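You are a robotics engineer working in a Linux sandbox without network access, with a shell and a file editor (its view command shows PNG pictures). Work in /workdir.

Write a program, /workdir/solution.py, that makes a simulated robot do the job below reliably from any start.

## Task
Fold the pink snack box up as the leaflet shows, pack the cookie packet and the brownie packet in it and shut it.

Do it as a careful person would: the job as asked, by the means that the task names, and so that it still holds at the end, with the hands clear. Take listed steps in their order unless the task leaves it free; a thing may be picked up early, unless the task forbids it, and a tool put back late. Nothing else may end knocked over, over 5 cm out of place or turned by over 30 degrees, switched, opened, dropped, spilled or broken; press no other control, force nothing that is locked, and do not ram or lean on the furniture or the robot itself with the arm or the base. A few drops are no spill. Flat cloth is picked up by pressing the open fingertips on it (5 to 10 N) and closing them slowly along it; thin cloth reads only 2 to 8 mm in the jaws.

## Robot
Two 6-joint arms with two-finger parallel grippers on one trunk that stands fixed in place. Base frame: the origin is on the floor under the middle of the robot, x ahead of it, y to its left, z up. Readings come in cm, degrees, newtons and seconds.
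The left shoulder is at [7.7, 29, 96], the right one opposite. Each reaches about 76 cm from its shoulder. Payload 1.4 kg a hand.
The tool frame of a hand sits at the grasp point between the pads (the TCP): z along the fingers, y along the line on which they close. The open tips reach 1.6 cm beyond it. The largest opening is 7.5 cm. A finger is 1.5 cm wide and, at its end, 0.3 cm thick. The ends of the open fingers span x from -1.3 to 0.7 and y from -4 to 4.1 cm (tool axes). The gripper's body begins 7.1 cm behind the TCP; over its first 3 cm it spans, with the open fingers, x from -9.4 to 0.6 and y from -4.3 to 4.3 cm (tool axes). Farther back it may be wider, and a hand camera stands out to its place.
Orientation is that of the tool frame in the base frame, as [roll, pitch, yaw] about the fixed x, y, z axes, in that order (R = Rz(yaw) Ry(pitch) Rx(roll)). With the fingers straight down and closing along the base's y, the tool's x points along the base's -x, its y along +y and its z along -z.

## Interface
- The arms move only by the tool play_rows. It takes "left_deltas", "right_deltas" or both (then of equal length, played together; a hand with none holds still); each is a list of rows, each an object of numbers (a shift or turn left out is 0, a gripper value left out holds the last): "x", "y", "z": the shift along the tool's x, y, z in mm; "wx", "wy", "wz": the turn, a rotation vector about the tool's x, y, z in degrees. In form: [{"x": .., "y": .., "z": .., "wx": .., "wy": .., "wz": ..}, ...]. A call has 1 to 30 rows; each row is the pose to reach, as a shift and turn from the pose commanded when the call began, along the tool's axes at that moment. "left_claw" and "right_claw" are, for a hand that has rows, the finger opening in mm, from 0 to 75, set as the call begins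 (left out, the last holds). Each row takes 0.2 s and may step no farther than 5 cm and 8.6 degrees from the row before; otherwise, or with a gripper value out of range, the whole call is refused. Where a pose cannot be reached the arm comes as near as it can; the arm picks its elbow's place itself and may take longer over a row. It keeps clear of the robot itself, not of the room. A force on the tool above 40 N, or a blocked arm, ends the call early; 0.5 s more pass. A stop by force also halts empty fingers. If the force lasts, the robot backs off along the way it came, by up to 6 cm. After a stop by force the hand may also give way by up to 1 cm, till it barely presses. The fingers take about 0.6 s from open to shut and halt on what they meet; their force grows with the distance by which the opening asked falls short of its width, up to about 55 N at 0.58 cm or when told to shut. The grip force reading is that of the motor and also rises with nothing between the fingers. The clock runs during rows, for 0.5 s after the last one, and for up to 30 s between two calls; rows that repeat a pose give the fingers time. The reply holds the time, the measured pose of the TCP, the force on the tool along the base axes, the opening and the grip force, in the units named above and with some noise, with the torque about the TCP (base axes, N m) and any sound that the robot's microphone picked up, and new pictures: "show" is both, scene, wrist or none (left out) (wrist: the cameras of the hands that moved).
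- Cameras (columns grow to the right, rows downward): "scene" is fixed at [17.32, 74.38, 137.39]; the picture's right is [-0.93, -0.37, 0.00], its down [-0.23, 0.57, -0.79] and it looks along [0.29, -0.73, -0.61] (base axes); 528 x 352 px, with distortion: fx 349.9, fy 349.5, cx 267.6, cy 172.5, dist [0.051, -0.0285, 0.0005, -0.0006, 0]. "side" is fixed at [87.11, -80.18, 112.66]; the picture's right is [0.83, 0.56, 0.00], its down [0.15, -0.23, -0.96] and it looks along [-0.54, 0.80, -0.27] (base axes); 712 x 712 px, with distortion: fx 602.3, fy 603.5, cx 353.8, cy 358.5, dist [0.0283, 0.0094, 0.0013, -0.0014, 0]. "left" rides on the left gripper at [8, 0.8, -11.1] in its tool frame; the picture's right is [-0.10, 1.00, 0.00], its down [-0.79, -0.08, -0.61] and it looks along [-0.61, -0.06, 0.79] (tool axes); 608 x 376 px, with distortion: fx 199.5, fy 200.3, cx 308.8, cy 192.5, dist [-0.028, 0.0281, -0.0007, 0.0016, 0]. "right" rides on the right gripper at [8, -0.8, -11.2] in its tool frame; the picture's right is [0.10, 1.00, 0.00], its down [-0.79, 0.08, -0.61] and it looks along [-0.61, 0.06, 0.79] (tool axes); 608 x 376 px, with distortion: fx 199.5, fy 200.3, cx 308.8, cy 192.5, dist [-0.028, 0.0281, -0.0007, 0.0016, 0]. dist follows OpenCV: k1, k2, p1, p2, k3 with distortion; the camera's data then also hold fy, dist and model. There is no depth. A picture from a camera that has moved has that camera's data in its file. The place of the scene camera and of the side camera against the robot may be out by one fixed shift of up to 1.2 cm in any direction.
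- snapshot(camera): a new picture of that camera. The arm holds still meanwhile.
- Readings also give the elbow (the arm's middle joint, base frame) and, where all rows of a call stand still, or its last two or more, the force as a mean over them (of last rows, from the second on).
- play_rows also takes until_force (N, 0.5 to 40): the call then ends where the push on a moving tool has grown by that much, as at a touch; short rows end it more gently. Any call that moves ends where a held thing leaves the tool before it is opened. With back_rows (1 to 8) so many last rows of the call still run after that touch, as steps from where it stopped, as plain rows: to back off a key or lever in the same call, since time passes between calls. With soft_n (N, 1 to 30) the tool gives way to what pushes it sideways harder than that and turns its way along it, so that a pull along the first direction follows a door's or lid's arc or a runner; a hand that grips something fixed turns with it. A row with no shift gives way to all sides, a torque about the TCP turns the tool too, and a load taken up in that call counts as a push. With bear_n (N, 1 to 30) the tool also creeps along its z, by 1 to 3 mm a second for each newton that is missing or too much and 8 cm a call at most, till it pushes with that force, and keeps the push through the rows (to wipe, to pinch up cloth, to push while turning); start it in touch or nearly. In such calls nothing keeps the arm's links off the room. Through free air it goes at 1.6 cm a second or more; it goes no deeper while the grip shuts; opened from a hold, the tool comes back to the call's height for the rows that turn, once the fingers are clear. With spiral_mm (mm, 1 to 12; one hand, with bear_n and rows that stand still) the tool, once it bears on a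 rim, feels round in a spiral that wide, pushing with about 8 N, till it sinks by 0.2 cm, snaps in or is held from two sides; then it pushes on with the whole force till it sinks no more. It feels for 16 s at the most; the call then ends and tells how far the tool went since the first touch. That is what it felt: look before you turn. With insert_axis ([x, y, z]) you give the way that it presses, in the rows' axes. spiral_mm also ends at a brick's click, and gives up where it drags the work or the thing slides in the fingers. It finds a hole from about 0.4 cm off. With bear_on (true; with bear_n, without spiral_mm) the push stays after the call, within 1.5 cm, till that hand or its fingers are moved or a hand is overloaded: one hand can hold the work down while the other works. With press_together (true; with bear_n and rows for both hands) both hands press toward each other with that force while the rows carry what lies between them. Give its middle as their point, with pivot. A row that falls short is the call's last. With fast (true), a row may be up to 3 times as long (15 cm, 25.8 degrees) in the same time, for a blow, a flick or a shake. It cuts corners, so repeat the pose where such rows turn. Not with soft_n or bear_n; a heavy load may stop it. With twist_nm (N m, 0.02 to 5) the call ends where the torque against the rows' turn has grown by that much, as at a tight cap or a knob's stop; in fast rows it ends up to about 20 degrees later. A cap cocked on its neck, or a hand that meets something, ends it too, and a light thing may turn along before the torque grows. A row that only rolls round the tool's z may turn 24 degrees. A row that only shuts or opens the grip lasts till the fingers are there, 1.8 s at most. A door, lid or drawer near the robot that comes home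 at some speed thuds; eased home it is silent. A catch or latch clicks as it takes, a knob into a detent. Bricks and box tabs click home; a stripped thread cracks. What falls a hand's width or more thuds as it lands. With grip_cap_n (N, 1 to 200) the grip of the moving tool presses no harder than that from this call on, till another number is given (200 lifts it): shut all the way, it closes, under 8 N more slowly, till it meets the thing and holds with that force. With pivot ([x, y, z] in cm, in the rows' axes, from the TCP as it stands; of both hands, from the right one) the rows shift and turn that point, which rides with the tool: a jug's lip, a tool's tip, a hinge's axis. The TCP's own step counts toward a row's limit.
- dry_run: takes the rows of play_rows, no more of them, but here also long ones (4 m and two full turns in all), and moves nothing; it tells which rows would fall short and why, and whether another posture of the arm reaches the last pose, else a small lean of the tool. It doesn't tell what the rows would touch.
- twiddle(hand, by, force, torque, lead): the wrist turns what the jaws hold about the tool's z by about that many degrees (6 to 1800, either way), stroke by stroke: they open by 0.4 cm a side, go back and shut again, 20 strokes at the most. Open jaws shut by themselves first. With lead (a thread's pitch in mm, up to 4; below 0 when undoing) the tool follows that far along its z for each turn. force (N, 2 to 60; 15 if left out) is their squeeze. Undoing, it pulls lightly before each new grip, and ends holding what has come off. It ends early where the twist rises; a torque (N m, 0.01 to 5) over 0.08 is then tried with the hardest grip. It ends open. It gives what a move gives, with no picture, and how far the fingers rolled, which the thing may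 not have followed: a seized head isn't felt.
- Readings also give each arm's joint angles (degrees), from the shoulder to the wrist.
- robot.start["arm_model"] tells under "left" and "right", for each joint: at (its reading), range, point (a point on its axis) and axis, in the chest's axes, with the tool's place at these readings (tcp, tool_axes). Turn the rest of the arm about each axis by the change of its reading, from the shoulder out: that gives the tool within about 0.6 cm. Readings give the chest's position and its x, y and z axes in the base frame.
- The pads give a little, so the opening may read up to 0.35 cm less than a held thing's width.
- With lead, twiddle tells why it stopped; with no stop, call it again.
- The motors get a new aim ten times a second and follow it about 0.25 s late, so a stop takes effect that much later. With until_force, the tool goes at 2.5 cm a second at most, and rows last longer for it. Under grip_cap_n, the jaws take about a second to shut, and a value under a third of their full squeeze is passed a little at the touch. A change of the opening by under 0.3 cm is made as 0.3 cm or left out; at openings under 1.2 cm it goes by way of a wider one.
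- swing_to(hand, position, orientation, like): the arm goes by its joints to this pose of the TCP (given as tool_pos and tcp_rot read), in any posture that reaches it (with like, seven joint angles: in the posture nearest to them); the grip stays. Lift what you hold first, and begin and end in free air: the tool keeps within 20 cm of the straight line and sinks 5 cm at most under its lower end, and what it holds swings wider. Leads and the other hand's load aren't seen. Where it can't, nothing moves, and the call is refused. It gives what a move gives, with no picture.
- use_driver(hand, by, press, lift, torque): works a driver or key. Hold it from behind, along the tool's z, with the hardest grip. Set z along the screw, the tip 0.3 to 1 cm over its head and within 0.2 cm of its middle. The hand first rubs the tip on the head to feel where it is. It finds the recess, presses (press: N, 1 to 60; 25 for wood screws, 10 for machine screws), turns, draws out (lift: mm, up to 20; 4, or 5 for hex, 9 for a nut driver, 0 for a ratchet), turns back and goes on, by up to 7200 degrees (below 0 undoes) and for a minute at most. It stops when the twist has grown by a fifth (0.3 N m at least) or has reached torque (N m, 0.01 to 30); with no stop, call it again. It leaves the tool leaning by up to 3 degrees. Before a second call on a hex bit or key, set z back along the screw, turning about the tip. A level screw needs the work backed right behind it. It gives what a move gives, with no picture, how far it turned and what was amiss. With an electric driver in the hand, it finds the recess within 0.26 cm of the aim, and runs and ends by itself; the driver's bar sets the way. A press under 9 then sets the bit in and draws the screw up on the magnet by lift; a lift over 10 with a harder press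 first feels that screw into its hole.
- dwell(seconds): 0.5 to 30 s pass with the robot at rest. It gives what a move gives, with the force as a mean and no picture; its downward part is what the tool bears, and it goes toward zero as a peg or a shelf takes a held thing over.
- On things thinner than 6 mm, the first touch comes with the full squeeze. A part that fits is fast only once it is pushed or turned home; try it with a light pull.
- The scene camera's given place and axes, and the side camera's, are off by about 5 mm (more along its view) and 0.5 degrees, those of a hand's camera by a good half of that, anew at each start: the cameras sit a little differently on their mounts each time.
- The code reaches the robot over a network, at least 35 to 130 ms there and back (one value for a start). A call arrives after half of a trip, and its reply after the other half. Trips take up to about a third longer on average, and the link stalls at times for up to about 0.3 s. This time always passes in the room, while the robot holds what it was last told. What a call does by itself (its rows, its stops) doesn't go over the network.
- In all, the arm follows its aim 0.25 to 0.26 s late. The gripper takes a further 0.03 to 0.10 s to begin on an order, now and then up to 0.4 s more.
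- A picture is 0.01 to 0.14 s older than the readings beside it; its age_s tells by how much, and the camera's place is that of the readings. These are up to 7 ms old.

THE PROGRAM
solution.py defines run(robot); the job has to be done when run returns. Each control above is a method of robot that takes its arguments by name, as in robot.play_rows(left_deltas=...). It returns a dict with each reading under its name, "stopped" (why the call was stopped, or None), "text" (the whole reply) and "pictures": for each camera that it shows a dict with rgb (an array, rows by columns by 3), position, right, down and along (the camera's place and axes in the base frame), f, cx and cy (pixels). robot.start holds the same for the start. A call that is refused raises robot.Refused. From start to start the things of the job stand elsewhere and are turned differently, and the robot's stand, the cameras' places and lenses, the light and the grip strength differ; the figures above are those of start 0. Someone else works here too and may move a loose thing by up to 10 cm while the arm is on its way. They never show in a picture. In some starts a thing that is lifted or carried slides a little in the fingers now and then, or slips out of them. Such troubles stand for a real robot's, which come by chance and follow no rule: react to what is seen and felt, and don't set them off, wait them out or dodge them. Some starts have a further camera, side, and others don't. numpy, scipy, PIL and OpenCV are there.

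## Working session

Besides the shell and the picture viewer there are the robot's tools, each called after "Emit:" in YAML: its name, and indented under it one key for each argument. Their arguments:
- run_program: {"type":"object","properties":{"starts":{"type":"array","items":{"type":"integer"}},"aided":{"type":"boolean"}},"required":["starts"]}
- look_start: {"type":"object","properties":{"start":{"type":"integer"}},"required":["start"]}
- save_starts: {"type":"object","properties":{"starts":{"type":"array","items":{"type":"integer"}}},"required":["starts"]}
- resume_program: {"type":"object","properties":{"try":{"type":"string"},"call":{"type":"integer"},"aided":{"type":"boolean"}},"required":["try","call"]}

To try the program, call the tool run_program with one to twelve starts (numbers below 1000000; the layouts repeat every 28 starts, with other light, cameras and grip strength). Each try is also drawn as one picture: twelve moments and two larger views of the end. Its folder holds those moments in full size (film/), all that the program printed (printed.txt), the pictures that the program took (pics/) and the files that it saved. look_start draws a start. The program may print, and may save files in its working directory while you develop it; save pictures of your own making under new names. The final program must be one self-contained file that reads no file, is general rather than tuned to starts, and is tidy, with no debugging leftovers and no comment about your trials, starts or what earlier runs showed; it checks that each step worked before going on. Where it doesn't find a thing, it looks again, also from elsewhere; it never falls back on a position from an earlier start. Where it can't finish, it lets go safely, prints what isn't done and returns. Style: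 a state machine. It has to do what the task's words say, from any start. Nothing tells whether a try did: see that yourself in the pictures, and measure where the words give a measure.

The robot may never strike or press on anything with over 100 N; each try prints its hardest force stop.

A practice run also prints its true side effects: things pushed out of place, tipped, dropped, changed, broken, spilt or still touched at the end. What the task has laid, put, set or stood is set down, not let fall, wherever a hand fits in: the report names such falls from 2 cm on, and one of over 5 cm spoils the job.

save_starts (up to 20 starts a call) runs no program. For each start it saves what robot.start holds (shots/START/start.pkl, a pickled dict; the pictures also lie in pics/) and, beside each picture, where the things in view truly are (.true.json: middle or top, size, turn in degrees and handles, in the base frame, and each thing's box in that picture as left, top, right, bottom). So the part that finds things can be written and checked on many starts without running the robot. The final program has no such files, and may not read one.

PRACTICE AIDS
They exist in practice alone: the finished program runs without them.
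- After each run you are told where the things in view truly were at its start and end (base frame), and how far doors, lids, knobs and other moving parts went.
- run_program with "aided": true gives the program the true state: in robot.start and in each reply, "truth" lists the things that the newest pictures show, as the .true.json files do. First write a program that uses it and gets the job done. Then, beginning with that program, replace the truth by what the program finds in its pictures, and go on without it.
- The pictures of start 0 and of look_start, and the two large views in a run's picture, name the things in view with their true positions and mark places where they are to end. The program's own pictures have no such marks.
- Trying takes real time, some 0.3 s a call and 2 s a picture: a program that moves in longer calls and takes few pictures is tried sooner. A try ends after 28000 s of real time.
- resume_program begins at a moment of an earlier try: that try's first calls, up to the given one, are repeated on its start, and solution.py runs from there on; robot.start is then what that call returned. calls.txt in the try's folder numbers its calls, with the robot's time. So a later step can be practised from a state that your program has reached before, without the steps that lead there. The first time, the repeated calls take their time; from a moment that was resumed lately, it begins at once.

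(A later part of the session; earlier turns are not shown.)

```bash
cd /workdir; cat src/arm.py
```

```text
# ---------------------------------------------------------------- moving
STIFFNESS = np.array([80.0, 80.0, 80.0, 10.0, 10.0, 10.0]) * math.pi / 180    # N m per degree
FRICTION = np.array([0.3, 0.95, 0.85, 0.8, 0.72, 0.75])                       # degrees of lag
SWEEP = np.array([1.0, 1.0, 0.8, 0.5, 0.4, 0.25])                             # how far each joint carries the hand
LATE = np.array([0.0, 0.0, 0.0, 0.6, 0.6, 0.6])                               # rows by which the wrist trails
TIP = np.array([0.0, 0.0, 1.6])
OTHER = {'left': 'right', 'right': 'left'}
NO_BALLS = np.zeros((0, 4))
SHELF_X, SHELF_Z = 16.7, 86.2
ROOM = np.r_[np.clip(0.16 * (1.2 - hand_balls(0.0)[:, 2]), 0, 1.8), [2.0] * 15]


def shelf_gaps(balls):
    """The gaps between an arm's balls and the beam that the arms stand on."""
    P = balls[:, :3]
    gaps = np.hypot(np.maximum(P[:, 0] - SHELF_X, 0), np.maximum(np.abs(P[:, 2] - SHELF_Z) - 5.3, 0)) - balls[:, 3]
    gaps[-5:] = np.inf
    return gaps


def berth(balls):
    """The robot keeps its other arm this much farther from a hand's camera than from the rest."""
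    return 1.3 * (balls[:, 3] == CAMERA_RADIUS)


class Setback(Exception):
    """A step that has not worked."""


def need(condition, otherwise):
    if not condition:
        raise Setback(otherwise)


class Step:
    """A pose to pass through, with the force that the fingertips are to exert there."""

    def __init__(self, T, force=(0, 0, 0), at=TIP):
        self.T, self.force, self.at = T, np.array(force, float), np.array(at, float)

    def moved(self, shift):
        return Step(pose(None, shift) @ self.T, self.force, self.at)

    def back(self, distance):
        return Step(self.T @ pose(None, (0, 0, -distance)), at=self.at)

    def pushing(self, force):
        return Step(self.T, force, self.at)

    def toward(self, other, s):
        at = other.at
        A, B = self.T @ pose(None, at), other.T @ pose(None, at)
        return Step(blend(A, B, s) @ pose(None, -at), self.force + s * (other.force - self.force), at)


def as_step(step):
    return step if isinstance(step, Step) else Step(step)


class Arm:
    """Turns true poses and forces into commands for a soft arm with joint friction."""

    def __init__(self, side, world, start):
        self.side, self.world, self.supposed = side, world, None
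        self.command = read_pose(start, side)
        self.joints = solve_arm(side, self.command)[0]
        self.opening = start[side + '_gripper_width']
        self.way, self.learnt = np.zeros(6), np.zeros((2, 6))
        self.nudge, self.nudged_at = np.zeros(6), self.joints
        self.wanted = self.joints
        self.goal = Step(self.pose())
        self.load = NO_BALLS
        self.in_step = False

    def ordered(self, step):
        """The joint angles that would be ordered for this step, and the reach that it leaves to spare."""
        q, spare, _ = solve_arm(self.side, step.T)
        q = q - self.world.x[World.OFFSET[self.side]]
        return q + self.give(q, step) if step.force.any() else q, spare

    def strain(self, step):
        """0 for a step well within the arm's limits, over 3 for one beyond them."""
        q, spare = self.ordered(as_step(step))
        room = min((q - LIMITS[:, 0]).min(), (LIMITS[:, 1] - q).min(), (q[2] - 28) * 0.7, spare * 12)
        return (max(11 - room, 0) / 5) ** 2

    def faded(self, joints):
        """The part of the last picture's correction that still holds at these joint angles."""
        return self.nudge * math.exp(-np.sum(((joints - self.nudged_at) / 40.0) ** 2))

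    def local(self, joints):
        M = shifted(self.world.lens[self.side], self.world.x[World.MOUNT[self.side]])
        return shifted(M, self.faded(joints)) @ inv(M)

    def pose(self):
        if self.supposed is not None:
            return self.supposed
        return forward(self.side, self.joints + self.world.x[World.OFFSET[self.side]])[0] @ self.local(self.joints)

    def balls(self):
        return np.vstack([arm_balls(self.side, self.pose(), self.opening), carried(self.pose(), self.load)])

    def joints_for(self, T):
        offset = self.world.x[World.OFFSET[self.side]]
        q = solve_arm(self.side, T)[0] - offset
        return solve_arm(self.side, T @ inv(self.local(q)))[0] - offset

    def give(self, q, step):
        T, J = forward(self.side, q)
        return J.T @ np.r_[step.force, np.cross(T[:3, :3] @ step.at / 100, step.force)] / STIFFNESS

    def lag(self, q):
        """How far each joint stays behind its command, by the way that it last went."""
        T = forward(self.side, q)[0]
        load = np.linalg.norm((apply(T, (-TOOL_OFF, 0, -LINK6)) - BASE[self.side])[:2]) - 30
        band = FRICTION + (0, 0.037 * load, 0, 0, 0, 0)
        up, down = band + self.learnt[0], self.learnt[1] - band
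        return (up + down) / 2 + self.way * (up - down) / 2 - (0, 0.1 + 0.012 * load, 0, 0, 0, 0)

    def plan(self, steps):
        commands = []
        for step in steps:
            q = self.joints_for(step.T)
            self.way = np.clip(self.way + 10 * (q - self.wanted), -1, 1)
            aimed = q + LATE * (q - self.wanted) + self.lag(q) + self.give(q, step)
            self.wanted, self.goal = q, step
            commands.append(forward(self.side, np.clip(aimed, LIMITS[:, 0] + 0.5, LIMITS[:, 1] - 0.5))[0])
        return commands

    def rows(self, commands):
        back, rows = inv(self.command), []
        for T in commands:
            D = back @ T
            rows.append(dict(zip(('x', 'y', 'z', 'wx', 'wy', 'wz'), map(float, np.r_[D[:3, 3] * 10, turn_of(D[:3, :3])]))))
        self.command = commands[-1]
        return rows

    def learn(self):
        """In free air, what is left between the wanted and the reached joint angles is friction."""
        error = self.wanted - self.joints
        self.learnt = np.clip(self.learnt + 0.8 * error * np.array([self.way > 0.8, self.way < -0.8]), -0.8, 0.8)

    def anchor(self):
        """Take the place that the hand has got to as the place that it was sent to."""
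        self.goal = Step(self.pose(), self.goal.force, self.goal.at)
        self.wanted = self.joints_for(self.goal.T)

    def force(self):
        """The force that the fingertips exert, from how far the joints stand off their command."""
        T, J = forward(self.side, self.joints)
        off = solve_arm(self.side, self.command)[0] - self.joints - self.lag(self.joints)
        lever = T[:3, :3] @ self.goal.at / 100
        A = (J[:3] + np.cross(J[3:].T, lever).T).T / STIFFNESS[:, None]
        return np.linalg.lstsq(A, off, rcond=None)[0]


class Rig:
    """The robot's two arms and cameras, and what has been seen with them."""

    def __init__(self, robot):
        self.robot, self.reply = robot, robot.start
        self.world = World(robot.start)
        self.arms = {s: Arm(s, self.world, robot.start) for s in BASE}
        self.things, self.table, self.clicks = NO_BALLS, None, 0

    def take(self, reply):
        self.reply = reply
        self.clicks += reply['text'].count('click')
        for side, arm in self.arms.items():
            arm.joints = solve_arm(side, read_pose(reply, side))[0]
            arm.opening = reply[side + '_gripper_width']
        return reply

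    def swing(self, side, T):
        arm = self.arms[side]
        q = arm.joints_for(T)
        C = forward(side, q)[0]
        angles = Rotation.from_matrix(C[:3, :3]).as_euler('xyz', degrees=True)
        self.take(self.robot.swing_to(hand=side, position=C[:3, 3].tolist(), orientation=angles.tolist()))
        arm.command, arm.goal, arm.wanted, arm.in_step = C, Step(T), arm.joints, True
        arm.way = np.clip((q - arm.joints) / FRICTION, -1, 1)

    def regain(self, side):
        """After a move was cut short, give the arm a known command again, away from the robot if it is too near."""
        arm = self.arms[side]
        for _ in range(3):
            try:
                if not arm.in_step:
                    self.swing(side, arm.goal.T)
            except self.robot.Refused:
                self.move({side: arm.goal.moved((3.0, 0, 2.0))}, speed=20)

    def move(self, paths, speed=12.0, turn=30.0, claws=None, rest=1, **options):
        """Lead the hands through these steps together; speed in cm and turn in degrees a second."""
        claws = claws or {}
        paths = {s: [as_step(p) for p in (path if isinstance(path, list) else [path])]
                 for s, path in paths.items()}
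        for side in claws:
            paths.setdefault(side, [self.arms[side].goal])
        count = max(len(p) for p in paths.values())
        paths = {s: [self.arms[s].goal] + p + [p[-1]] * (count - len(p)) for s, p in paths.items()}
        shares = [max(max(np.linalg.norm(apply(p[i].T, TIP) - apply(p[i + 1].T, TIP)) / speed,
                          np.linalg.norm(turn_of(p[i].T[:3, :3].T @ p[i + 1].T[:3, :3])) / turn,
                          np.linalg.norm(p[i].force - p[i + 1].force) / 15, 1e-3) for p in paths.values()) / 0.2
                  for i in range(count)]
        ends = np.r_[0, np.cumsum(shares)]
        marks = np.interp(np.linspace(0, ends[-1], math.ceil(ends[-1]) + 1)[1:], ends, np.arange(count + 1))
        for batch in np.array_split(marks, math.ceil(len(marks) / 26)):
            parts = [(min(int(m), count - 1), m - min(int(m), count - 1)) for m in batch]
            parts += parts[-1:] * (rest if batch[-1] == marks[-1] else 1)
            commands = {s: self.arms[s].plan([p[i].toward(p[i + 1], k) for i, k in parts]) for s, p in paths.items()}
            if not self.play(commands, claws, **options):
                return False
        return True

    def play(self, commands, claws, **options):
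        dense = {s: [] for s in commands}
        for i in range(len(next(iter(commands.values())))):
            last = {s: dense[s][-1] if i else self.arms[s].command for s in commands}
            n = max(math.ceil(max(np.linalg.norm(last[s][:3, 3] - c[i][:3, 3]) / 4.8,
                                  np.linalg.norm(turn_of(last[s][:3, :3].T @ c[i][:3, :3])) / 8.3, 0.1))
                    for s, c in commands.items())
            for s, c in commands.items():
                dense[s] += [blend(last[s], c[i], (k + 1) / n) for k in range(n)]
        for k in range(0, len(next(iter(dense.values()))), 30):
            call = {s + '_deltas': self.arms[s].rows(c[k:k + 30]) for s, c in dense.items()}
            call.update({s + '_claw': float(np.clip(w * 10, 0, 75)) for s, w in claws.items()})
            reply = self.take(self.robot.play_rows(**call, **options))
            if reply['stopped'] or 'out of reach' in reply['text']:
                for side in BASE if reply['stopped'] else commands:
                    arm = self.arms[side]
                    arm.command = forward(side, arm.joints + (0 if reply['stopped'] else arm.lag(arm.joints)))[0]
                    arm.wanted, arm.goal, arm.in_step = arm.joints, Step(arm.pose(), at=arm.goal.at), False
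                return False
        return True

    def insist(self, paths, speed=12.0, rest=1, **options):
        """Move, and go on where the move stops only because card has slid between the fingers."""
        goals = {side: arm.goal for side, arm in self.arms.items()}
        goals.update({side: path[-1] if isinstance(path, list) else path for side, path in paths.items()})
        done = self.move(paths, speed, rest=rest, **options)
        for _ in range(3):
            if not done and 'held thing' in (self.reply['stopped'] or ''):
                done = self.move(goals, speed, rest=rest)
        return done

    def miss(self, side):
        arm = self.arms[side]
        return apply(arm.goal.T, arm.goal.at) - apply(arm.pose(), arm.goal.at)

    def settle(self, side, within=0.12, tries=3):
        """In free air: correct the command until the fingertips are where they should be."""
        arm = self.arms[side]
        for _ in range(tries):
            arm.learn()
            if np.linalg.norm(self.miss(side)) < within:
                break
            error = arm.joints_for(arm.goal.T) - arm.joints
            arm.way = np.where(np.abs(error) > 0.12, np.sign(error), 0.7 * arm.way)
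            self.play({side: arm.plan([arm.goal] * 2)}, {})

    def touch(self, side, step, way=-UP):
        """Go to this step and on along the way until the fingertips stop. Gives how far past it they got."""
        arm, reached = self.arms[side], []
        for depth in np.arange(0.45, 2.5, 0.45):
            self.move({side: step.moved(way * depth)}, speed=2.5)
            reached.append((apply(arm.pose(), step.at) - apply(step.T, step.at)) @ way)
            if len(reached) > 1 and reached[-1] - reached[-2] < 0.2:
                break
        arm.goal = step.moved(way * reached[-1])
        arm.wanted = arm.joints_for(arm.goal.T)
        return reached[-1]

    def room(self, balls, frames, other):
        """For each ball, the gap to the card, the table, the things on it and the other arm."""
        other = np.vstack([other + np.outer(berth(other), (0, 0, 0, 1)), self.things])
        near = cdist(balls[:, :3], other[:, :3]) - other[:, 3] - 1.0
        near[:, :len(other) - len(self.things)] -= berth(balls)[:, None]
        fixed = np.minimum(balls[:, 2] - self.world.x[World.TABLE], near.min(1)) - balls[:, 3]
        if self.table:
            fixed = np.minimum(fixed, self.table.gaps(balls, self.world.x[World.TABLE]))
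        return np.minimum(fixed, panel_gaps(frames, balls).min(0))

    def gaps(self, side, step, opening, frames, other):
        """For each ball of the arm at this step, the gap to the nearest thing."""
        step = as_step(step)
        balls = arm_balls(side, step.T, opening)
        shelf = shelf_gaps(balls)
        if shelf.min() < 4 + np.linalg.norm(step.force) / 2:
            shelf = shelf_gaps(arm_balls(side, forward(side, self.arms[side].ordered(step)[0])[0], opening))
        return np.minimum.reduce([shelf, 2 * shelf - 1.6, self.room(balls, frames, other)])

    def trouble(self, side, step, opening, frames, other):
        """How near this step comes to a collision or to the arm's limits; 0 where there is room."""
        lack = np.maximum(ROOM - self.gaps(side, step, opening, frames, other), 0)
        return float((lack ** 2).max() + 0.05 * (lack ** 2).sum()) + self.arms[side].strain(step)

    def route(self, side, T, opening):
        """Joint angles on a short way to this pose that keeps clear of everything."""
        arm, frames = self.arms[side], self.world.frames()
        other = self.arms[OTHER[side]].balls()
        a, b = solve_arm(side, arm.goal.T)[0], solve_arm(side, T)[0]

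        def gaps(q):
            T = forward(side, q)[0]
            own = self.gaps(side, T, opening, frames, other)
            return np.r_[own, self.room(carried(T, arm.load), frames, other)] if len(arm.load) else own
        ends = gaps(a), gaps(b)

        def lack(q):
            need = np.minimum(ends[0] + 0.06 * np.abs(q - a).max(), ends[1] + 0.06 * np.abs(q - b).max())
            return (np.minimum(need, 2.2) - 0.2 - gaps(q)).max()

        def dense(path):
            return [p + (q - p) * s for p, q in zip(path, path[1:])
                    for s in np.linspace(0, 1, int(np.abs((q - p) * SWEEP).max() / 2.5) + 2)[1:]]

        random, paths = np.random.default_rng(0), [[a, b]]
        for k in range(500):
            size = random.uniform(0.2, 1.5)
            shift = size * (random.normal(0, 1, 6) * (9, 6, 8, 14, 14, 10) - (0, 12, 0, 0, 0, 0))
            shares = [random.random()] if k % 2 else [0.3 * random.random(), 1 - 0.3 * random.random()]
            vias = [a + s * (b - a) + shift + size * random.normal(0, 4, 6) for s in shares]
            paths.append([a, *np.clip(vias, LIMITS[:, 0] + 3, LIMITS[:, 1] - 3), b])
        paths.sort(key=lambda path: np.linalg.norm(np.diff(path, axis=0) * SWEEP, axis=1).sum())
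        best, least = paths[0], np.inf
        for path in paths:
            points, worst = path[1:-1] + list(random.permutation(dense(path))), 0.0
            for q in points:
                worst = max(worst, lack(q))
                if worst >= least:
                    break
            else:
                best, least = path, worst
                if least <= 0:
                    break
        if least > 0: print('route', side, 'lack', round(least, 2))  #D
        return dense(best)

    def travel(self, side, goal, opening=None):
        """Bring the hand to this step through free air."""
        goal = as_step(goal)
        arm = self.arms[side]
        for _ in range(2):
            self.regain(side)
            route = self.route(side, goal.T, max(opening or 0, arm.opening))
            path = [Step(forward(side, q)[0], at=goal.at) for q in route[:-1]] + [goal]
            if self.move({side: path}, speed=18, turn=40, claws=None if opening is None else {side: opening}):
                return
        need(np.linalg.norm(apply(arm.pose(), TIP) - apply(goal.T, TIP)) < 2.5, f'the {side} arm is stopped on its way')

    def balls(self):
        return np.vstack([arm.balls() for arm in self.arms.values()])

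    def view(self, camera, reply=None):
        view = View(camera, (reply or self.robot.snapshot(camera=camera))['pictures'][camera])
        if camera in BASE:
            arm = self.arms[camera]
            view.joints = arm.joints = solve_arm(camera, view.given @ inv(self.world.lens[camera]))[0]
            view.nudge = arm.faded(arm.joints)
        view.mind(self.world.camera(view), self.balls())
        return view

    def adopt(self, fit, views):
        self.world.accept(fit, views)
        for view in views:
            if view.name in BASE:
                self.arms[view.name].nudge, self.arms[view.name].nudged_at = view.nudge, view.joints

    def look(self, *cameras, otherwise=()):
        """Take pictures and fit the estimate to them, starting from it and from each of these other states."""
        views, world = [self.view(c) for c in cameras], self.world
        for view in views:
            if view.name in BASE:
                world.fit_tips(view, self.arms[view.name].opening)
        fit = world.recognise(views, otherwise)
        if fit['share'] > 0.5:
            self.adopt(fit, views)
        return fit, views
```

```bash
cd /workdir; cat src/see.py
```

```text
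# ---------------------------------------------------------------- seeing
class View:
    """One picture with its lens, and the images that edges are sought in."""

    def __init__(self, name, picture):
        self.name, self.rgb = name, np.ascontiguousarray(picture['rgb'][..., :3])
        self.f = np.array([picture['f'], picture.get('fy', picture['f'])])
        self.c = np.array([picture['cx'], picture['cy']])
        self.dist = np.array(picture.get('dist', np.zeros(5)), float)
        axes = np.column_stack([picture['right'], picture['down'], picture['along']])
        self.given = pose(Rotation.from_matrix(axes).as_matrix(), picture['position'])
        self.size = np.array(self.rgb.shape[1::-1])
        im = cv2.GaussianBlur(self.rgb.astype(np.float32), (0, 0), 0.7)
        self.red = im[..., 0] - im[..., 1]
        self.light = np.log(im[..., 0] + im[..., 1] + im[..., 2] + 15)
        self.colours = colour_masks(im, name in BASE)
        self.pink = self.colours['box']
        self.nudge = np.zeros(6)
        self.joints = None
        self.cells = np.stack(np.meshgrid(*(np.arange(4, n, 8) for n in self.size)), -1)
        self.cell_rays = self.rays(np.eye(4), self.cells)
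        self.balls, self.evidence = None, None

    def mind(self, T, balls):
        """Note where the arms are. The evidence is 1 where card shows, 0 on the arms and -1 elsewhere."""
        covered = hidden(balls, T[:3, 3], apply(T, 70 * self.cell_rays)).reshape(self.cells.shape[:2])
        covered = cv2.resize(covered.astype(np.float32), tuple(self.size.tolist()))
        self.balls, self.evidence = balls, cv2.GaussianBlur(self.pink - (1 - self.pink) * (1 - covered), (0, 0), 2)

    def project(self, T, X):
        P = (X - T[:3, 3]) @ T[:3, :3]
        z = np.maximum(P[..., 2], 0.2)
        x, y = P[..., 0] / z, P[..., 1] / z
        k1, k2, p1, p2, k3 = self.dist
        r = np.minimum(x * x + y * y, 4.0)
        s = 1 + r * (k1 + r * (k2 + r * k3))
        u = np.stack([x * s + 2 * p1 * x * y + p2 * (r + 2 * x * x), y * s + p1 * (r + 2 * y * y) + 2 * p2 * x * y], -1)
        return np.where(P[..., 2:] > 0.2, u * self.f + self.c, -1e4)

    def slopes(self, T, X):
        """How the pixels move with the points: n x 2 x 3."""
        u = self.project(T, X)
        return np.stack([(self.project(T, X + 0.01 * e) - u) * 100 for e in np.eye(3)], -1)

    def rays(self, T, pixels):
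        K = np.array([[self.f[0], 0, self.c[0]], [0, self.f[1], self.c[1]], [0, 0, 1]])
        x = cv2.undistortPoints(np.asarray(pixels, float).reshape(-1, 1, 2), K, self.dist).reshape(-1, 2)
        return np.c_[x, np.ones(len(x))] @ T[:3, :3].T

    def within(self, u, margin=3):
        return ((u > margin) & (u < self.size - 1 - margin)).all(-1)

    def fingertip(self, near):
        """The pixel of a dark fingertip that stands out clearly against the card near this one, or None."""
        corner = np.round(near).astype(int) - (14, 14)
        patch = self.rgb[corner[1]:corner[1] + 30, corner[0]:corner[0] + 29, 0].astype(np.float32)
        dark, bright = np.percentile(patch, (3, 80))
        mask = cv2.resize(patch, None, fx=4, fy=4, interpolation=cv2.INTER_CUBIC) < (dark + bright) / 2
        labels = cv2.connectedComponents(mask.astype(np.uint8))[1]
        label = np.bincount(labels[-12, 36:80], minlength=2)[1:].argmax() + 1
        ys, xs = np.nonzero(labels == label)
        if bright < 2 * dark or len(ys) < 300 or not 12 < ys.min() < 90:
            return None
        top, wedge = ys < ys.min() + 8, ys < ys.min() + 20
        tip = corner + (np.array([xs[top].mean(), ys.min()]) + 0.5) / 4 - 0.5
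        around = sample(self.pink, (tip + np.array([(-5, 0), (-3, -3), (0, -4), (3, -3), (5, 0)]))[None])
        return tip if np.ptp(xs[top]) < 28 and np.ptp(xs[wedge]) < 44 and around.min() > 0.5 else None


def hidden(balls, eye, X):
    """Which points lie behind these balls."""
    d, c = X - eye, balls[:, :3] - eye
    length = np.linalg.norm(d, axis=1, keepdims=True)
    along = (d / length) @ c.T
    across = (c * c).sum(1) - along ** 2
    reach = balls[:, 3] * 1.15 + 0.25
    return ((along > 3.0) & (along < length + 0.5 * reach) & (across < reach ** 2)).any(1)


def sample(image, u):
    u = np.clip(u, -5, 5000).astype(np.float32)
    return cv2.remap(image, u[..., 0], u[..., 1], cv2.INTER_LINEAR, borderMode=cv2.BORDER_REPLICATE)


def colour_masks(im, near):
    """Where the card and the two wrappers show; from afar their print and their surroundings blur into them."""
    r, g, b = im[..., 0] + 1, im[..., 1] + 1, im[..., 2] + 1
    dim, red = (40, 0.43) if near else (70, 0.58)
    masks = {'box': (r > dim) & (g < 0.88 * r) & (g > 0.42 * r) & (b > 0.85 * g) & (b < 1.03 * r),
             'cookie': (r > 1.4 * dim) & (g > 0.66 * r) & (g < 1.1 * r) & (b < 0.62 * g),
             'brownie': (r > dim) & (g < red * r) & (b < 0.92 * red * r) & (b > 0.68 * g - 4) & (b < 1.1 * g + 4)}
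    return {name: mask.astype(np.float32) for name, mask in masks.items()}


def match(evidence, outlines, cell, turns):
    """The share of a shape that the evidence fills at its best place, that place and the shape's turn there."""
    half, best = math.ceil(np.linalg.norm(np.vstack(outlines), axis=1).max() / cell) + 5, (-1.0, None, None)
    for turn in turns:
        shape = np.zeros((2 * half + 1,) * 2, np.uint8)
        for outline in outlines:
            cv2.fillPoly(shape, [np.round((outline @ rot(UP, -turn)[:2, :2] / cell + half) * 8).astype(np.int32)], 1, shift=3)
        around = cv2.dilate(shape, np.ones((9, 9), np.uint8)) - shape
        score = sum(cv2.filter2D(image, -1, kernel.astype(np.float32) / shape.sum(), borderType=cv2.BORDER_CONSTANT)
                    for image, kernel in ((evidence, shape), (-np.maximum(evidence, 0), around)))
        _, share, _, place = cv2.minMaxLoc(cv2.GaussianBlur(score, (0, 0), 1.2))
        if share > best[0]:
            best = share, (np.array(place) - len(evidence) // 2) * cell, turn
    return best


def shifted(T, x):
    return T @ pose(from_turn(x[:3]), x[3:6])


# Points on the panels' rims as a view shows them. gap: the table lies behind; band: width of the cut edge in pixels.
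Rim = collections.namedtuple('Rim', 'point panel pixel normal gap band weight')


class World:
    """What is known of the box and of the cameras' and joints' errors, as one Gaussian estimate."""
    OFFSET = {'left': slice(0, 6), 'right': slice(6, 12)}
    MOUNT = {'left': slice(12, 18), 'right': slice(18, 24), 'scene': slice(24, 30), 'side': slice(30, 36)}
    TABLE, PLACE, TIP, FOLD = 36, slice(37, 40), slice(40, 43), slice(43, 43 + len(HINGES))
    SIZE = 43 + len(HINGES)
    NUDGE = np.array([0.3, 0.3, 0.3, 0.15, 0.15, 0.15])

    def __init__(self, start):
        self.x = np.zeros(self.SIZE)
        self.x[self.TABLE] = 76.0
        spread = ([1.5, 1.5, 2, 3, 3, 3] * 2 + [0.4, 0.4, 0.4, 0.25, 0.25, 0.25] * 2 + [0.5, 0.5, 0.5, 0.8, 0.8, 1.0] * 2
                  + [0.5, 50, 50, 90, 0.01, 0.01, 0.01] + [0.01] * len(HINGES))
        self.P = np.diag(np.square(spread))
        self.lens = {s: inv(read_pose(start, s)) @ View(s, start['pictures'][s]).given for s in BASE}

    def box(self, x=None):
        x = self.x if x is None else x
        (px, py, yaw), (a, b, lift) = x[self.PLACE], x[self.TIP]
        return pose(rot(UP, yaw) @ from_turn([a, b, 0]), [px, py, x[self.TABLE] + lift])

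    def frames(self, x=None):
        x = self.x if x is None else x
        return panel_frames(self.box(x), x[self.FOLD])

    def index(self, name):
        return self.FOLD.start + HINGES.index(name)

    def angle(self, name):
        return float(self.x[self.index(name)])

    def doubt(self, name):
        return math.sqrt(self.P[self.index(name), self.index(name)])

    def forget(self, i, value, spread):
        self.x[i] = value
        self.P[i, :] = self.P[:, i] = 0
        self.P[i, i] = spread ** 2

    def expect(self, spread=10.0, **angles):
        for name, value in angles.items():
            self.forget(self.index(name), value, spread)

    def suppose(self, x, toward=None):
        """Take this state of the box, which may also lie some way toward another."""
        self.x[self.PLACE.start:] = x[self.PLACE.start:]
        if toward is not None:
            self.P = self.P + np.outer(toward - x, toward - x)

    def level(self):
        """The box stands flat on the table."""
        for i in range(self.TIP.start, self.TIP.stop):
            self.forget(i, 0, 0.01)

    def loosen(self, shift=0.5, turn=2.0, tip=0.0):
        i = np.arange(self.PLACE.start, self.TIP.stop)
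        self.P[i, i] += np.square([shift, shift, turn, tip, tip, tip / 6])

    def camera(self, view, x=None, nudge=None):
        x = self.x if x is None else x
        T = view.given
        if view.name in BASE:
            T = forward(view.name, view.joints + x[self.OFFSET[view.name]])[0] @ self.lens[view.name]
        return shifted(shifted(T, x[self.MOUNT[view.name]]), view.nudge if nudge is None else nudge)

    def rim(self, view, T, frames, angles):
        """The rim points that this view should show."""
        eye, F = T[:3, 3], frames[RIM_PANEL]
        X = np.einsum('nij,nj->ni', F[:, :3, :3], RIM_POINT) + F[:, :3, 3]
        N, Z = np.einsum('nij,nj->ni', F[:, :3, :3], RIM_NORMAL), F[:, :3, 2]
        along, depth = np.cross(Z, N), np.linalg.norm(X - eye, axis=1, keepdims=True)
        sight = (X - eye) / depth
        facing = (Z * sight).sum(1)
        out = np.cross(along, sight) * np.sign(facing)[:, None]
        spread = np.linalg.norm(out, axis=1, keepdims=True)
        out /= np.maximum(spread, 1e-6)
        crease = RIM_JOINED >= 0
        behind = (np.einsum('nij,nj->ni', frames[RIM_JOINED][:, :3, :3], RIM_NORMAL) * out).sum(1) < 0
        outline = np.where(crease, behind & (np.abs(angles[RIM_JOINED - 1]) > 25), True)
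        to_face = np.where(crease[:, None], out, -Z * np.sign(facing)[:, None]) * CARD / 2
        pixel = depth / view.f[0] * np.maximum(sight @ T[:3, 2], 0.3)[:, None] ** 1.5
        band = np.maximum(-2 * (to_face * out).sum(1), 0) / pixel[:, 0]
        keep = view.within(view.project(T, X)) & (spread[:, 0] > 0.3) & outline & ((np.abs(facing) > 0.08) | (band > 1.2))
        i = np.nonzero(keep)[0]
        i = i[~hidden(view.balls, eye, X[i])]
        face, step = X[i] + to_face[i], out[i] * pixel[i]
        near = 1 - 0.45 / np.maximum(np.abs(facing[i]), 0.3) / depth[i, 0]
        free = first_hit(frames, eye, face - 0.5 * step)[1] > near
        backed = first_hit(frames, eye, face - 2.5 * step)[0] >= 0
        beyond, far = first_hit(frames, eye, face + (2.5 + band[i, None]) * step)
        gap = (beyond < 0) | (RIM_SLOT[i] & (beyond == 0))
        free &= backed & (gap | ((far - 1) * depth[i, 0] > 0.7))
        i, gap = i[free], gap[free]
        band = np.where(gap | (band[i] < 1.2), 0, band[i])
        X = X[i] + to_face[i] * (band == 0)[:, None]
        u = view.project(T, X)
        t = view.project(T, X + 0.05 * along[i]) - u
        length = np.linalg.norm(t, axis=1)
        n = np.c_[t[:, 1], -t[:, 0]] / length[:, None]
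        n *= np.sign(((view.project(T, X + 0.05 * out[i]) - u) * n).sum(1))[:, None]
        sure = gap | (band > 0)
        return Rim(X, RIM_PANEL[i], u, n, gap, band, np.minimum(1.0, length * 9 / 5) * np.where(sure, 1.0, 0.4))

    @staticmethod
    def seek(view, rim, reach):
        """Along each normal, the offset of the likeliest edge within its reach, and whether there is one."""
        most = int(np.ceil(reach.max())) + 3
        s = np.arange(-most, most + 0.1, 0.5)
        n = rim.normal[:, None]
        Q = rim.pixel[:, None] + n * s[None, :, None]
        t, aside = n[..., ::-1] * (-1.3, 1.3), n * (rim.band[:, None, None] / 2 + 1.2)
        smooth = lambda im, Q: (sample(im, Q) + sample(im, Q + t) + sample(im, Q - t)) / 3
        red, light = smooth(view.red, Q), smooth(view.light, Q)
        pink = sample(view.pink, Q) * view.within(Q, 1)
        s, middle = s[5:-5], Q[:, 5:-5]
        level = np.maximum(red[:, :-10], 25)
        cut = (red[:, 3:-7] - red[:, 7:-3]) / level * (red[:, 10:] < 0.6 * level) * view.within(Q[:, 10:], 1)
        shade = np.abs(light[:, 3:-7] - light[:, 7:-3]) * pink[:, 10:]
        strength = np.where(rim.gap[:, None], cut / 0.22, shade / 0.035) * pink[:, :-10]
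        sides = np.minimum(smooth(view.red, middle - aside), smooth(view.red, middle + aside))
        strength = np.where(rim.band[:, None] > 0, (sides - red[:, 5:-5]) / np.maximum(sides, 20) / 0.18, strength)
        score = np.minimum(strength, 2.0 + 0.1 * strength) * np.exp(-0.7 * (s / reach[:, None]) ** 2)
        peak = np.zeros_like(strength, bool)
        peak[:, 1:-1] = (strength[:, 1:-1] >= strength[:, :-2]) & (strength[:, 1:-1] > strength[:, 2:])
        score *= peak & (np.abs(s) <= reach[:, None]) & (strength > 1)
        k = np.clip(score.argmax(1), 1, len(s) - 2)
        i = np.arange(len(k))
        a, b, c = strength[i, k - 1], strength[i, k], strength[i, k + 1]
        return s[k] + 0.5 * np.clip(0.5 * (a - c) / np.minimum(a - 2 * b + c, -1e-6), -0.5, 0.5), score[i, k] > 0

    def jacobian(self, view, x, nudge, X, panel, frames):
        """How points on the panels move, as the camera sees it, with the estimate and the view's own nudge."""
        J = np.zeros((len(X), 3, self.SIZE + 6))
        T, B = self.camera(view, x, nudge), frames[0]
        own = list(range(self.SIZE)[self.MOUNT[view.name]]) + list(range(self.SIZE, self.SIZE + 6))
        if view.name in BASE:
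            own += list(range(self.SIZE)[self.OFFSET[view.name]])
        for j in own:
            y = np.r_[x, nudge]
            y[j] += 0.01
            J[:, :, j] = (apply(T @ inv(self.camera(view, y[:-6], y[-6:])), X) - X) * 100
        for j in range(self.TABLE, self.FOLD.start):
            y = x.copy()
            y[j] += 0.01
            J[:, :, j] = (apply(self.box(y) @ inv(B), X) - X) * 100
        for k in range(1, len(NAMES)):
            moved = CARRIES[k, panel]
            axis, pivot = frames[k][:3, :3] @ AXIS[k], apply(frames[k], PIVOT[k])
            J[moved, :, self.FOLD.start + k - 1] = np.cross(axis, X[moved] - pivot) * math.pi / 180
        return J

    def fit(self, views, rounds=9, guess=None):
        """Bring the estimate to the edges in these views. Gives it, its covariance and how well it agrees."""
        m = self.SIZE
        mean = np.r_[self.x, np.zeros(6 * len(views))]
        P = np.zeros((len(mean),) * 2)
        P[:m, :m] = self.P
        P[m:, m:] = np.diag(np.concatenate([(self.NUDGE * (1 if v.name in BASE else 0.05)) ** 2 for v in views]))
        prior, y, C = np.linalg.inv(P), mean.copy(), P
        if guess is not None:
            y[:m] = guess
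        for turn in range(rounds):
            H, g = prior.copy(), prior @ (mean - y)
            frames = self.frames(y[:m])
            seen, agreed = np.zeros(len(NAMES)), np.zeros(len(NAMES))
            for k, view in enumerate(views):
                cols = np.r_[:m, m + 6 * k:m + 6 * k + 6]
                T = self.camera(view, y[:m], y[cols[-6:]])
                rim = self.rim(view, T, frames, y[self.FOLD])
                if len(rim.point) < 3:
                    continue
                J = self.jacobian(view, y[:m], y[cols[-6:]], rim.point, rim.panel, frames)
                J = np.einsum('ni,nij,njk->nk', rim.normal, view.slopes(T, rim.point), J)
                spread = np.sqrt(np.maximum(((J @ P[np.ix_(cols, cols)]) * J).sum(1), 0))
                reach = np.clip(2.5 * np.minimum(spread, 14) * 0.62 ** turn, 2.5, 35)
                d, found = self.seek(view, rim, reach)
                w = found * rim.weight / np.maximum(1.0, reach / 3) ** 2 / (1 + (d / np.maximum(0.9, reach / 2.5)) ** 2)
                H[np.ix_(cols, cols)] += J.T @ (J * w[:, None])
                g[cols] += J.T @ (w * d)
                np.add.at(seen, rim.panel, rim.weight)
                np.add.at(agreed, rim.panel, rim.weight * found * (np.abs(d) < 1.6))
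            C = np.linalg.inv(H)
            y = y + C @ g
        return {'x': y[:m], 'P': (C[:m, :m] + C[:m, :m].T) / 2, 'nudges': y[m:].reshape(-1, 6), 'seen': seen,
                'agreed': agreed, 'share': agreed.sum() / max(seen.sum(), 1.0)}

    def agreement(self, views, nudges, x):
        """How many more of the rim points and of the picture's cells show as this estimate has them than don't."""
        frames, score = self.frames(x), 0.0
        for view, nudge in zip(views, nudges):
            T = self.camera(view, x, nudge)
            rim = self.rim(view, T, frames, x[self.FOLD])
            if len(rim.point):
                d, found = self.seek(view, rim, np.full(len(rim.point), 4.0))
                score += (rim.weight * (1.5 * found * np.exp(-(d / 3) ** 2) - 0.5)).sum()
            covered = first_hit(frames, T[:3, 3], apply(T, view.cell_rays))[0] >= 0
            score += 0.7 * sample(view.evidence, view.cells).ravel() @ covered
        return score

    def search(self, views):
        """A fit, for which each fold that is in doubt and does not show as expected is tried at all other angles."""
        fit = self.fit(views)
        for name in [n for n in HINGES if self.doubt(n) > 3.5]:
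            i, x, carried, scores = self.index(name), fit['x'].copy(), CARRIES[NAMES.index(name)], {}
            if fit['agreed'] @ carried > 0.75 * max(fit['seen'] @ carried, 12):
                continue
            for x[i] in np.arange(-40 if 'ear' in name else -8, 94 if name == 'lid' else 140, 3.5):
                scores[x[i]] = self.agreement(views, fit['nudges'], x) - min(abs(x[i] - self.x[i]) / self.doubt(name), 6)
            best = max(scores, key=scores.get)
            if abs(best - fit['x'][i]) > 3 and scores[best] > self.agreement(views, fit['nudges'], fit['x']) + 1:
                self.forget(i, best, 3.5)
                fit = self.fit(views)
        fit['score'] = self.agreement(views, fit['nudges'], fit['x'])
        return fit

    def recognise(self, views, otherwise):
        """The best fit that starts from the estimate or one of these other states; if it is poor, from farther off."""
        x, P = self.x, self.P

        def attempt(state, loose=False, lost=False):
            self.x, self.P = x.copy(), P.copy()
            self.suppose(state)
            if lost:
                self.x = self.hunt(views)
            if loose:
                self.loosen(1.5, 5)
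                self.expect(8.0, **{n: self.angle(n) for n in HINGES if self.doubt(n) > 0.3})
            return self.search(views)
        score = operator.itemgetter('score')
        fit = max((attempt(state) for state in (x, *otherwise)), key=score)
        for enough, states, lost in ((0.7, [fit['x']], False), (0.62, (x, *otherwise), True)):
            if fit['share'] < enough:
                again = max((attempt(state, True, lost) for state in states), key=score)
                fit = again if again['score'] > fit['score'] + 8 else fit
        self.x, self.P = x, P
        return fit

    def accept(self, fit, views):
        self.x, self.P = fit['x'], fit['P']
        for view, nudge in zip(views, fit['nudges']):
            view.nudge = nudge

    def locate(self, views, name, plane, reach, cell, turns):
        """The pose on this plane at which the flat blank or a packet shows best, and the share of it that shows."""
        xs = cell * np.arange(-round(reach / cell), round(reach / cell) + 1)
        X = apply(plane, np.stack(np.broadcast_arrays(xs, xs[:, None], 0.0), -1))
        votes, voters, points = np.zeros(X.shape[:2], np.float32), 0, X.reshape(-1, 3)
        for view in views:
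            T = self.camera(view)
            u = view.project(T, X)
            shown = (sample(view.colours[name], u) > 0.5) & view.within(u, 1)
            shown = cv2.morphologyEx(shown.astype(np.uint8), cv2.MORPH_CLOSE, np.ones((round(0.6 / cell) * 2 + 1,) * 2)) > 0
            covered = hidden(view.balls, T[:3, 3], points)
            if name != 'box':
                covered |= first_hit(self.frames(), T[:3, 3], points)[1] < 0.99
            seen = view.within(u, 1) & ~covered.reshape(shown.shape)
            votes += np.where(shown, 1, -0.5 * seen)
            voters = voters + (shown | seen)
        share, place, turn = match((votes / np.maximum(voters, 1)).astype(np.float32),
                                   OUTLINE if name == 'box' else [SNACK_OUTLINE], cell, turns)
        return plane @ pose(rot(UP, turn), (*place, 0)), share

    def hunt(self, views, reach=12, turn=44):
        """The estimate with the box shifted and turned so that it covers the most pink in these views."""
        F = (inv(pose(rot(UP, self.x[self.PLACE][2]), (*self.x[self.PLACE][:2], 0))) @ self.frames())[FACE_PANEL]
        X = np.einsum('nij,nj->ni', F[:, :3, :3], FACE_POINT) + F[:, :3, 3]
        x = self.x.copy()
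        for shift, twist in ((reach, turn), (reach / 5, turn / 4)):
            places = x[self.PLACE] + grid(*[np.linspace(-shift, shift, 13)] * 2, np.linspace(-twist, twist, 9))
            P = (X @ (1, 1j, 0)) * np.exp(1j * np.radians(places[:, 2:])) + (places[:, :2] @ (1, 1j))[:, None]
            P, score = np.stack(np.broadcast_arrays(P.real, P.imag, X[:, 2]), -1), 0
            for view in views:
                u = view.project(self.camera(view), P)
                score = score + (sample(view.evidence, u) * view.within(u, 1)).mean(1)
            x[self.PLACE] = places[(score - 0.02 * np.abs((places - x[self.PLACE]) / (reach, reach, turn)).sum(1)).argmax()]
        return x

    def fit_tips(self, view, opening):
        """Correct a hand camera's mount by where its own fingertips show against the card."""
        side, count = view.name, 0
        cols = np.arange(self.SIZE)[self.MOUNT[side]]
        for sign in ((-1, 1) if opening > 1 else (0,)):
            X = np.array([[0.72, sign * (opening / 2 + 0.14), 1.6]])
            at = lambda m: view.project(shifted(self.lens[side], m), X)[0]
            u = at(self.x[cols])
            found = view.fingertip(u)
            if found is None:
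                continue
            J = np.zeros((2, self.SIZE))
            J[:, cols] = np.array([(at(self.x[cols] + 0.01 * e) - u) * 100 for e in np.eye(6)]).T
            weight = np.linalg.inv(J @ self.P @ J.T + np.eye(2) * 0.5 ** 2)
            if (found - u) @ weight @ (found - u) > 12:
                continue
            K = self.P @ J.T @ weight
            self.x = self.x + K @ (found - u)
            self.P = self.P - K @ J @ self.P
            count += 1
        return count


class Table:
    """A map of the table top: its front edge, and how far each square centimetre is from what stands on it."""
    CELLS = np.stack(np.meshgrid(np.arange(10.0, 100), np.arange(-70.0, 70), indexing='ij'), -1)
    TALL = 24.0

    def __init__(self, world, views, board):
        X = np.insert(self.CELLS, 2, world.x[World.TABLE], -1)
        x, y = X[..., 0], X[..., 1]
        card = panel_gaps(world.frames(), np.insert(X.reshape(-1, 3), 3, 0, 1)).min(0).reshape(x.shape)
        around = (card > 2.5) & (card < 6) & (x > world.box()[0, 3] - 4)
        votes = np.array([self.cloth(view, world.camera(view), X, around) for view in views]) * (card > 1.5)
        cloth = votes.sum(0) / np.maximum(np.abs(votes).sum(0), 1)
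        steps = np.convolve(cloth[:, np.abs(y[0] - 15) < 35].sum(1), np.r_[np.ones(5), -np.ones(5)], 'same')
        self.edge = x[steps[:35].argmax(), 0]
        tidy = lambda mask, how: cv2.morphologyEx(mask.astype(np.uint8), how, np.ones((5, 5))) > 0
        bare = tidy(tidy((votes > 0).any(0) & (cloth > -0.45) | (card < 1.5), cv2.MORPH_CLOSE), cv2.MORPH_OPEN)
        labels = cv2.connectedComponents(bare.astype(np.uint8))[1]
        bare = labels == labels.flat[card.argmin()]
        tall = tidy(~bare & (y > np.percentile(y[bare], 2)), cv2.MORPH_OPEN) & (x > self.edge + 25)
        beside = np.abs(apply(inv(board), X)[..., :2]) - BOARD_HALF
        self.to_board = (np.linalg.norm(np.maximum(beside, 0), axis=-1) + np.minimum(beside.max(-1), 0)).astype(np.float32)
        self.to_tall = self.distances(tall & (self.to_board > 5))
        self.bare, self.steps, self.votes = bare, steps, votes  #D

    @staticmethod
    def cloth(view, T, X, around):
        """1 where this view shows the colour and the pattern of the table cloth, -1 where something else."""
        size, u = X.shape[1::-1], view.project(T, cv2.resize(X, None, fx=3, fy=3))
        coarse = lambda image: cv2.blur(cv2.resize(image, size, interpolation=cv2.INTER_AREA), (3, 3))
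        rgb = sample(view.rgb, u).astype(np.float32)
        light = np.log(rgb.sum(-1) + 24)
        pattern = np.abs(cv2.GaussianBlur(light, (0, 0), 0.7) - cv2.GaussianBlur(light, (0, 0), 2.2))
        u = u[1::3, 1::3]
        seen = view.within(u) & ~hidden(view.balls, T[:3, 3], X.reshape(-1, 3)).reshape(around.shape)
        sharp = np.minimum(*(np.linalg.norm(np.gradient(u, axis=i), axis=-1) for i in (0, 1))) > 2
        around = around & seen
        if around.sum() < 100:
            return 0 * seen
        colour = np.log(coarse(rgb) + 8)
        colour -= np.median(colour[around], axis=0)
        light = colour.mean(-1)
        hue = np.linalg.norm(colour - light[..., None], axis=-1)
        alike = (hue < np.clip(3.5 * np.median(hue[around]), 0.09, 0.17)) & (np.abs(light + 0.05) < 0.45)
        patterned = coarse((pattern > 0.4 * np.median(coarse(pattern)[around])).astype(np.float32)) > 0.4
        return seen * np.where(alike & patterned, 1, -1 * sharp)

    @staticmethod
    def distances(mask):
        outside, within = (cv2.distanceTransform(m.astype(np.uint8), cv2.DIST_L2, 0) for m in (~mask, mask))
        return np.minimum(np.where(mask, 0.5 - within, outside - 0.5), 99).astype(np.float32)

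    def at(self, distances, P):
        return sample(distances, np.reshape(P[..., 1::-1] - self.CELLS[0, 0, ::-1], (-1, P.shape[-2], 2))).reshape(P.shape[:-1])

    def gaps(self, balls, top):
        """The gaps between these balls and the tall things, for a table top at this height."""
        return np.hypot(np.maximum(self.at(self.to_tall, balls), 0), np.maximum(balls[:, 2] - top - self.TALL, 0)) - balls[:, 3]
```

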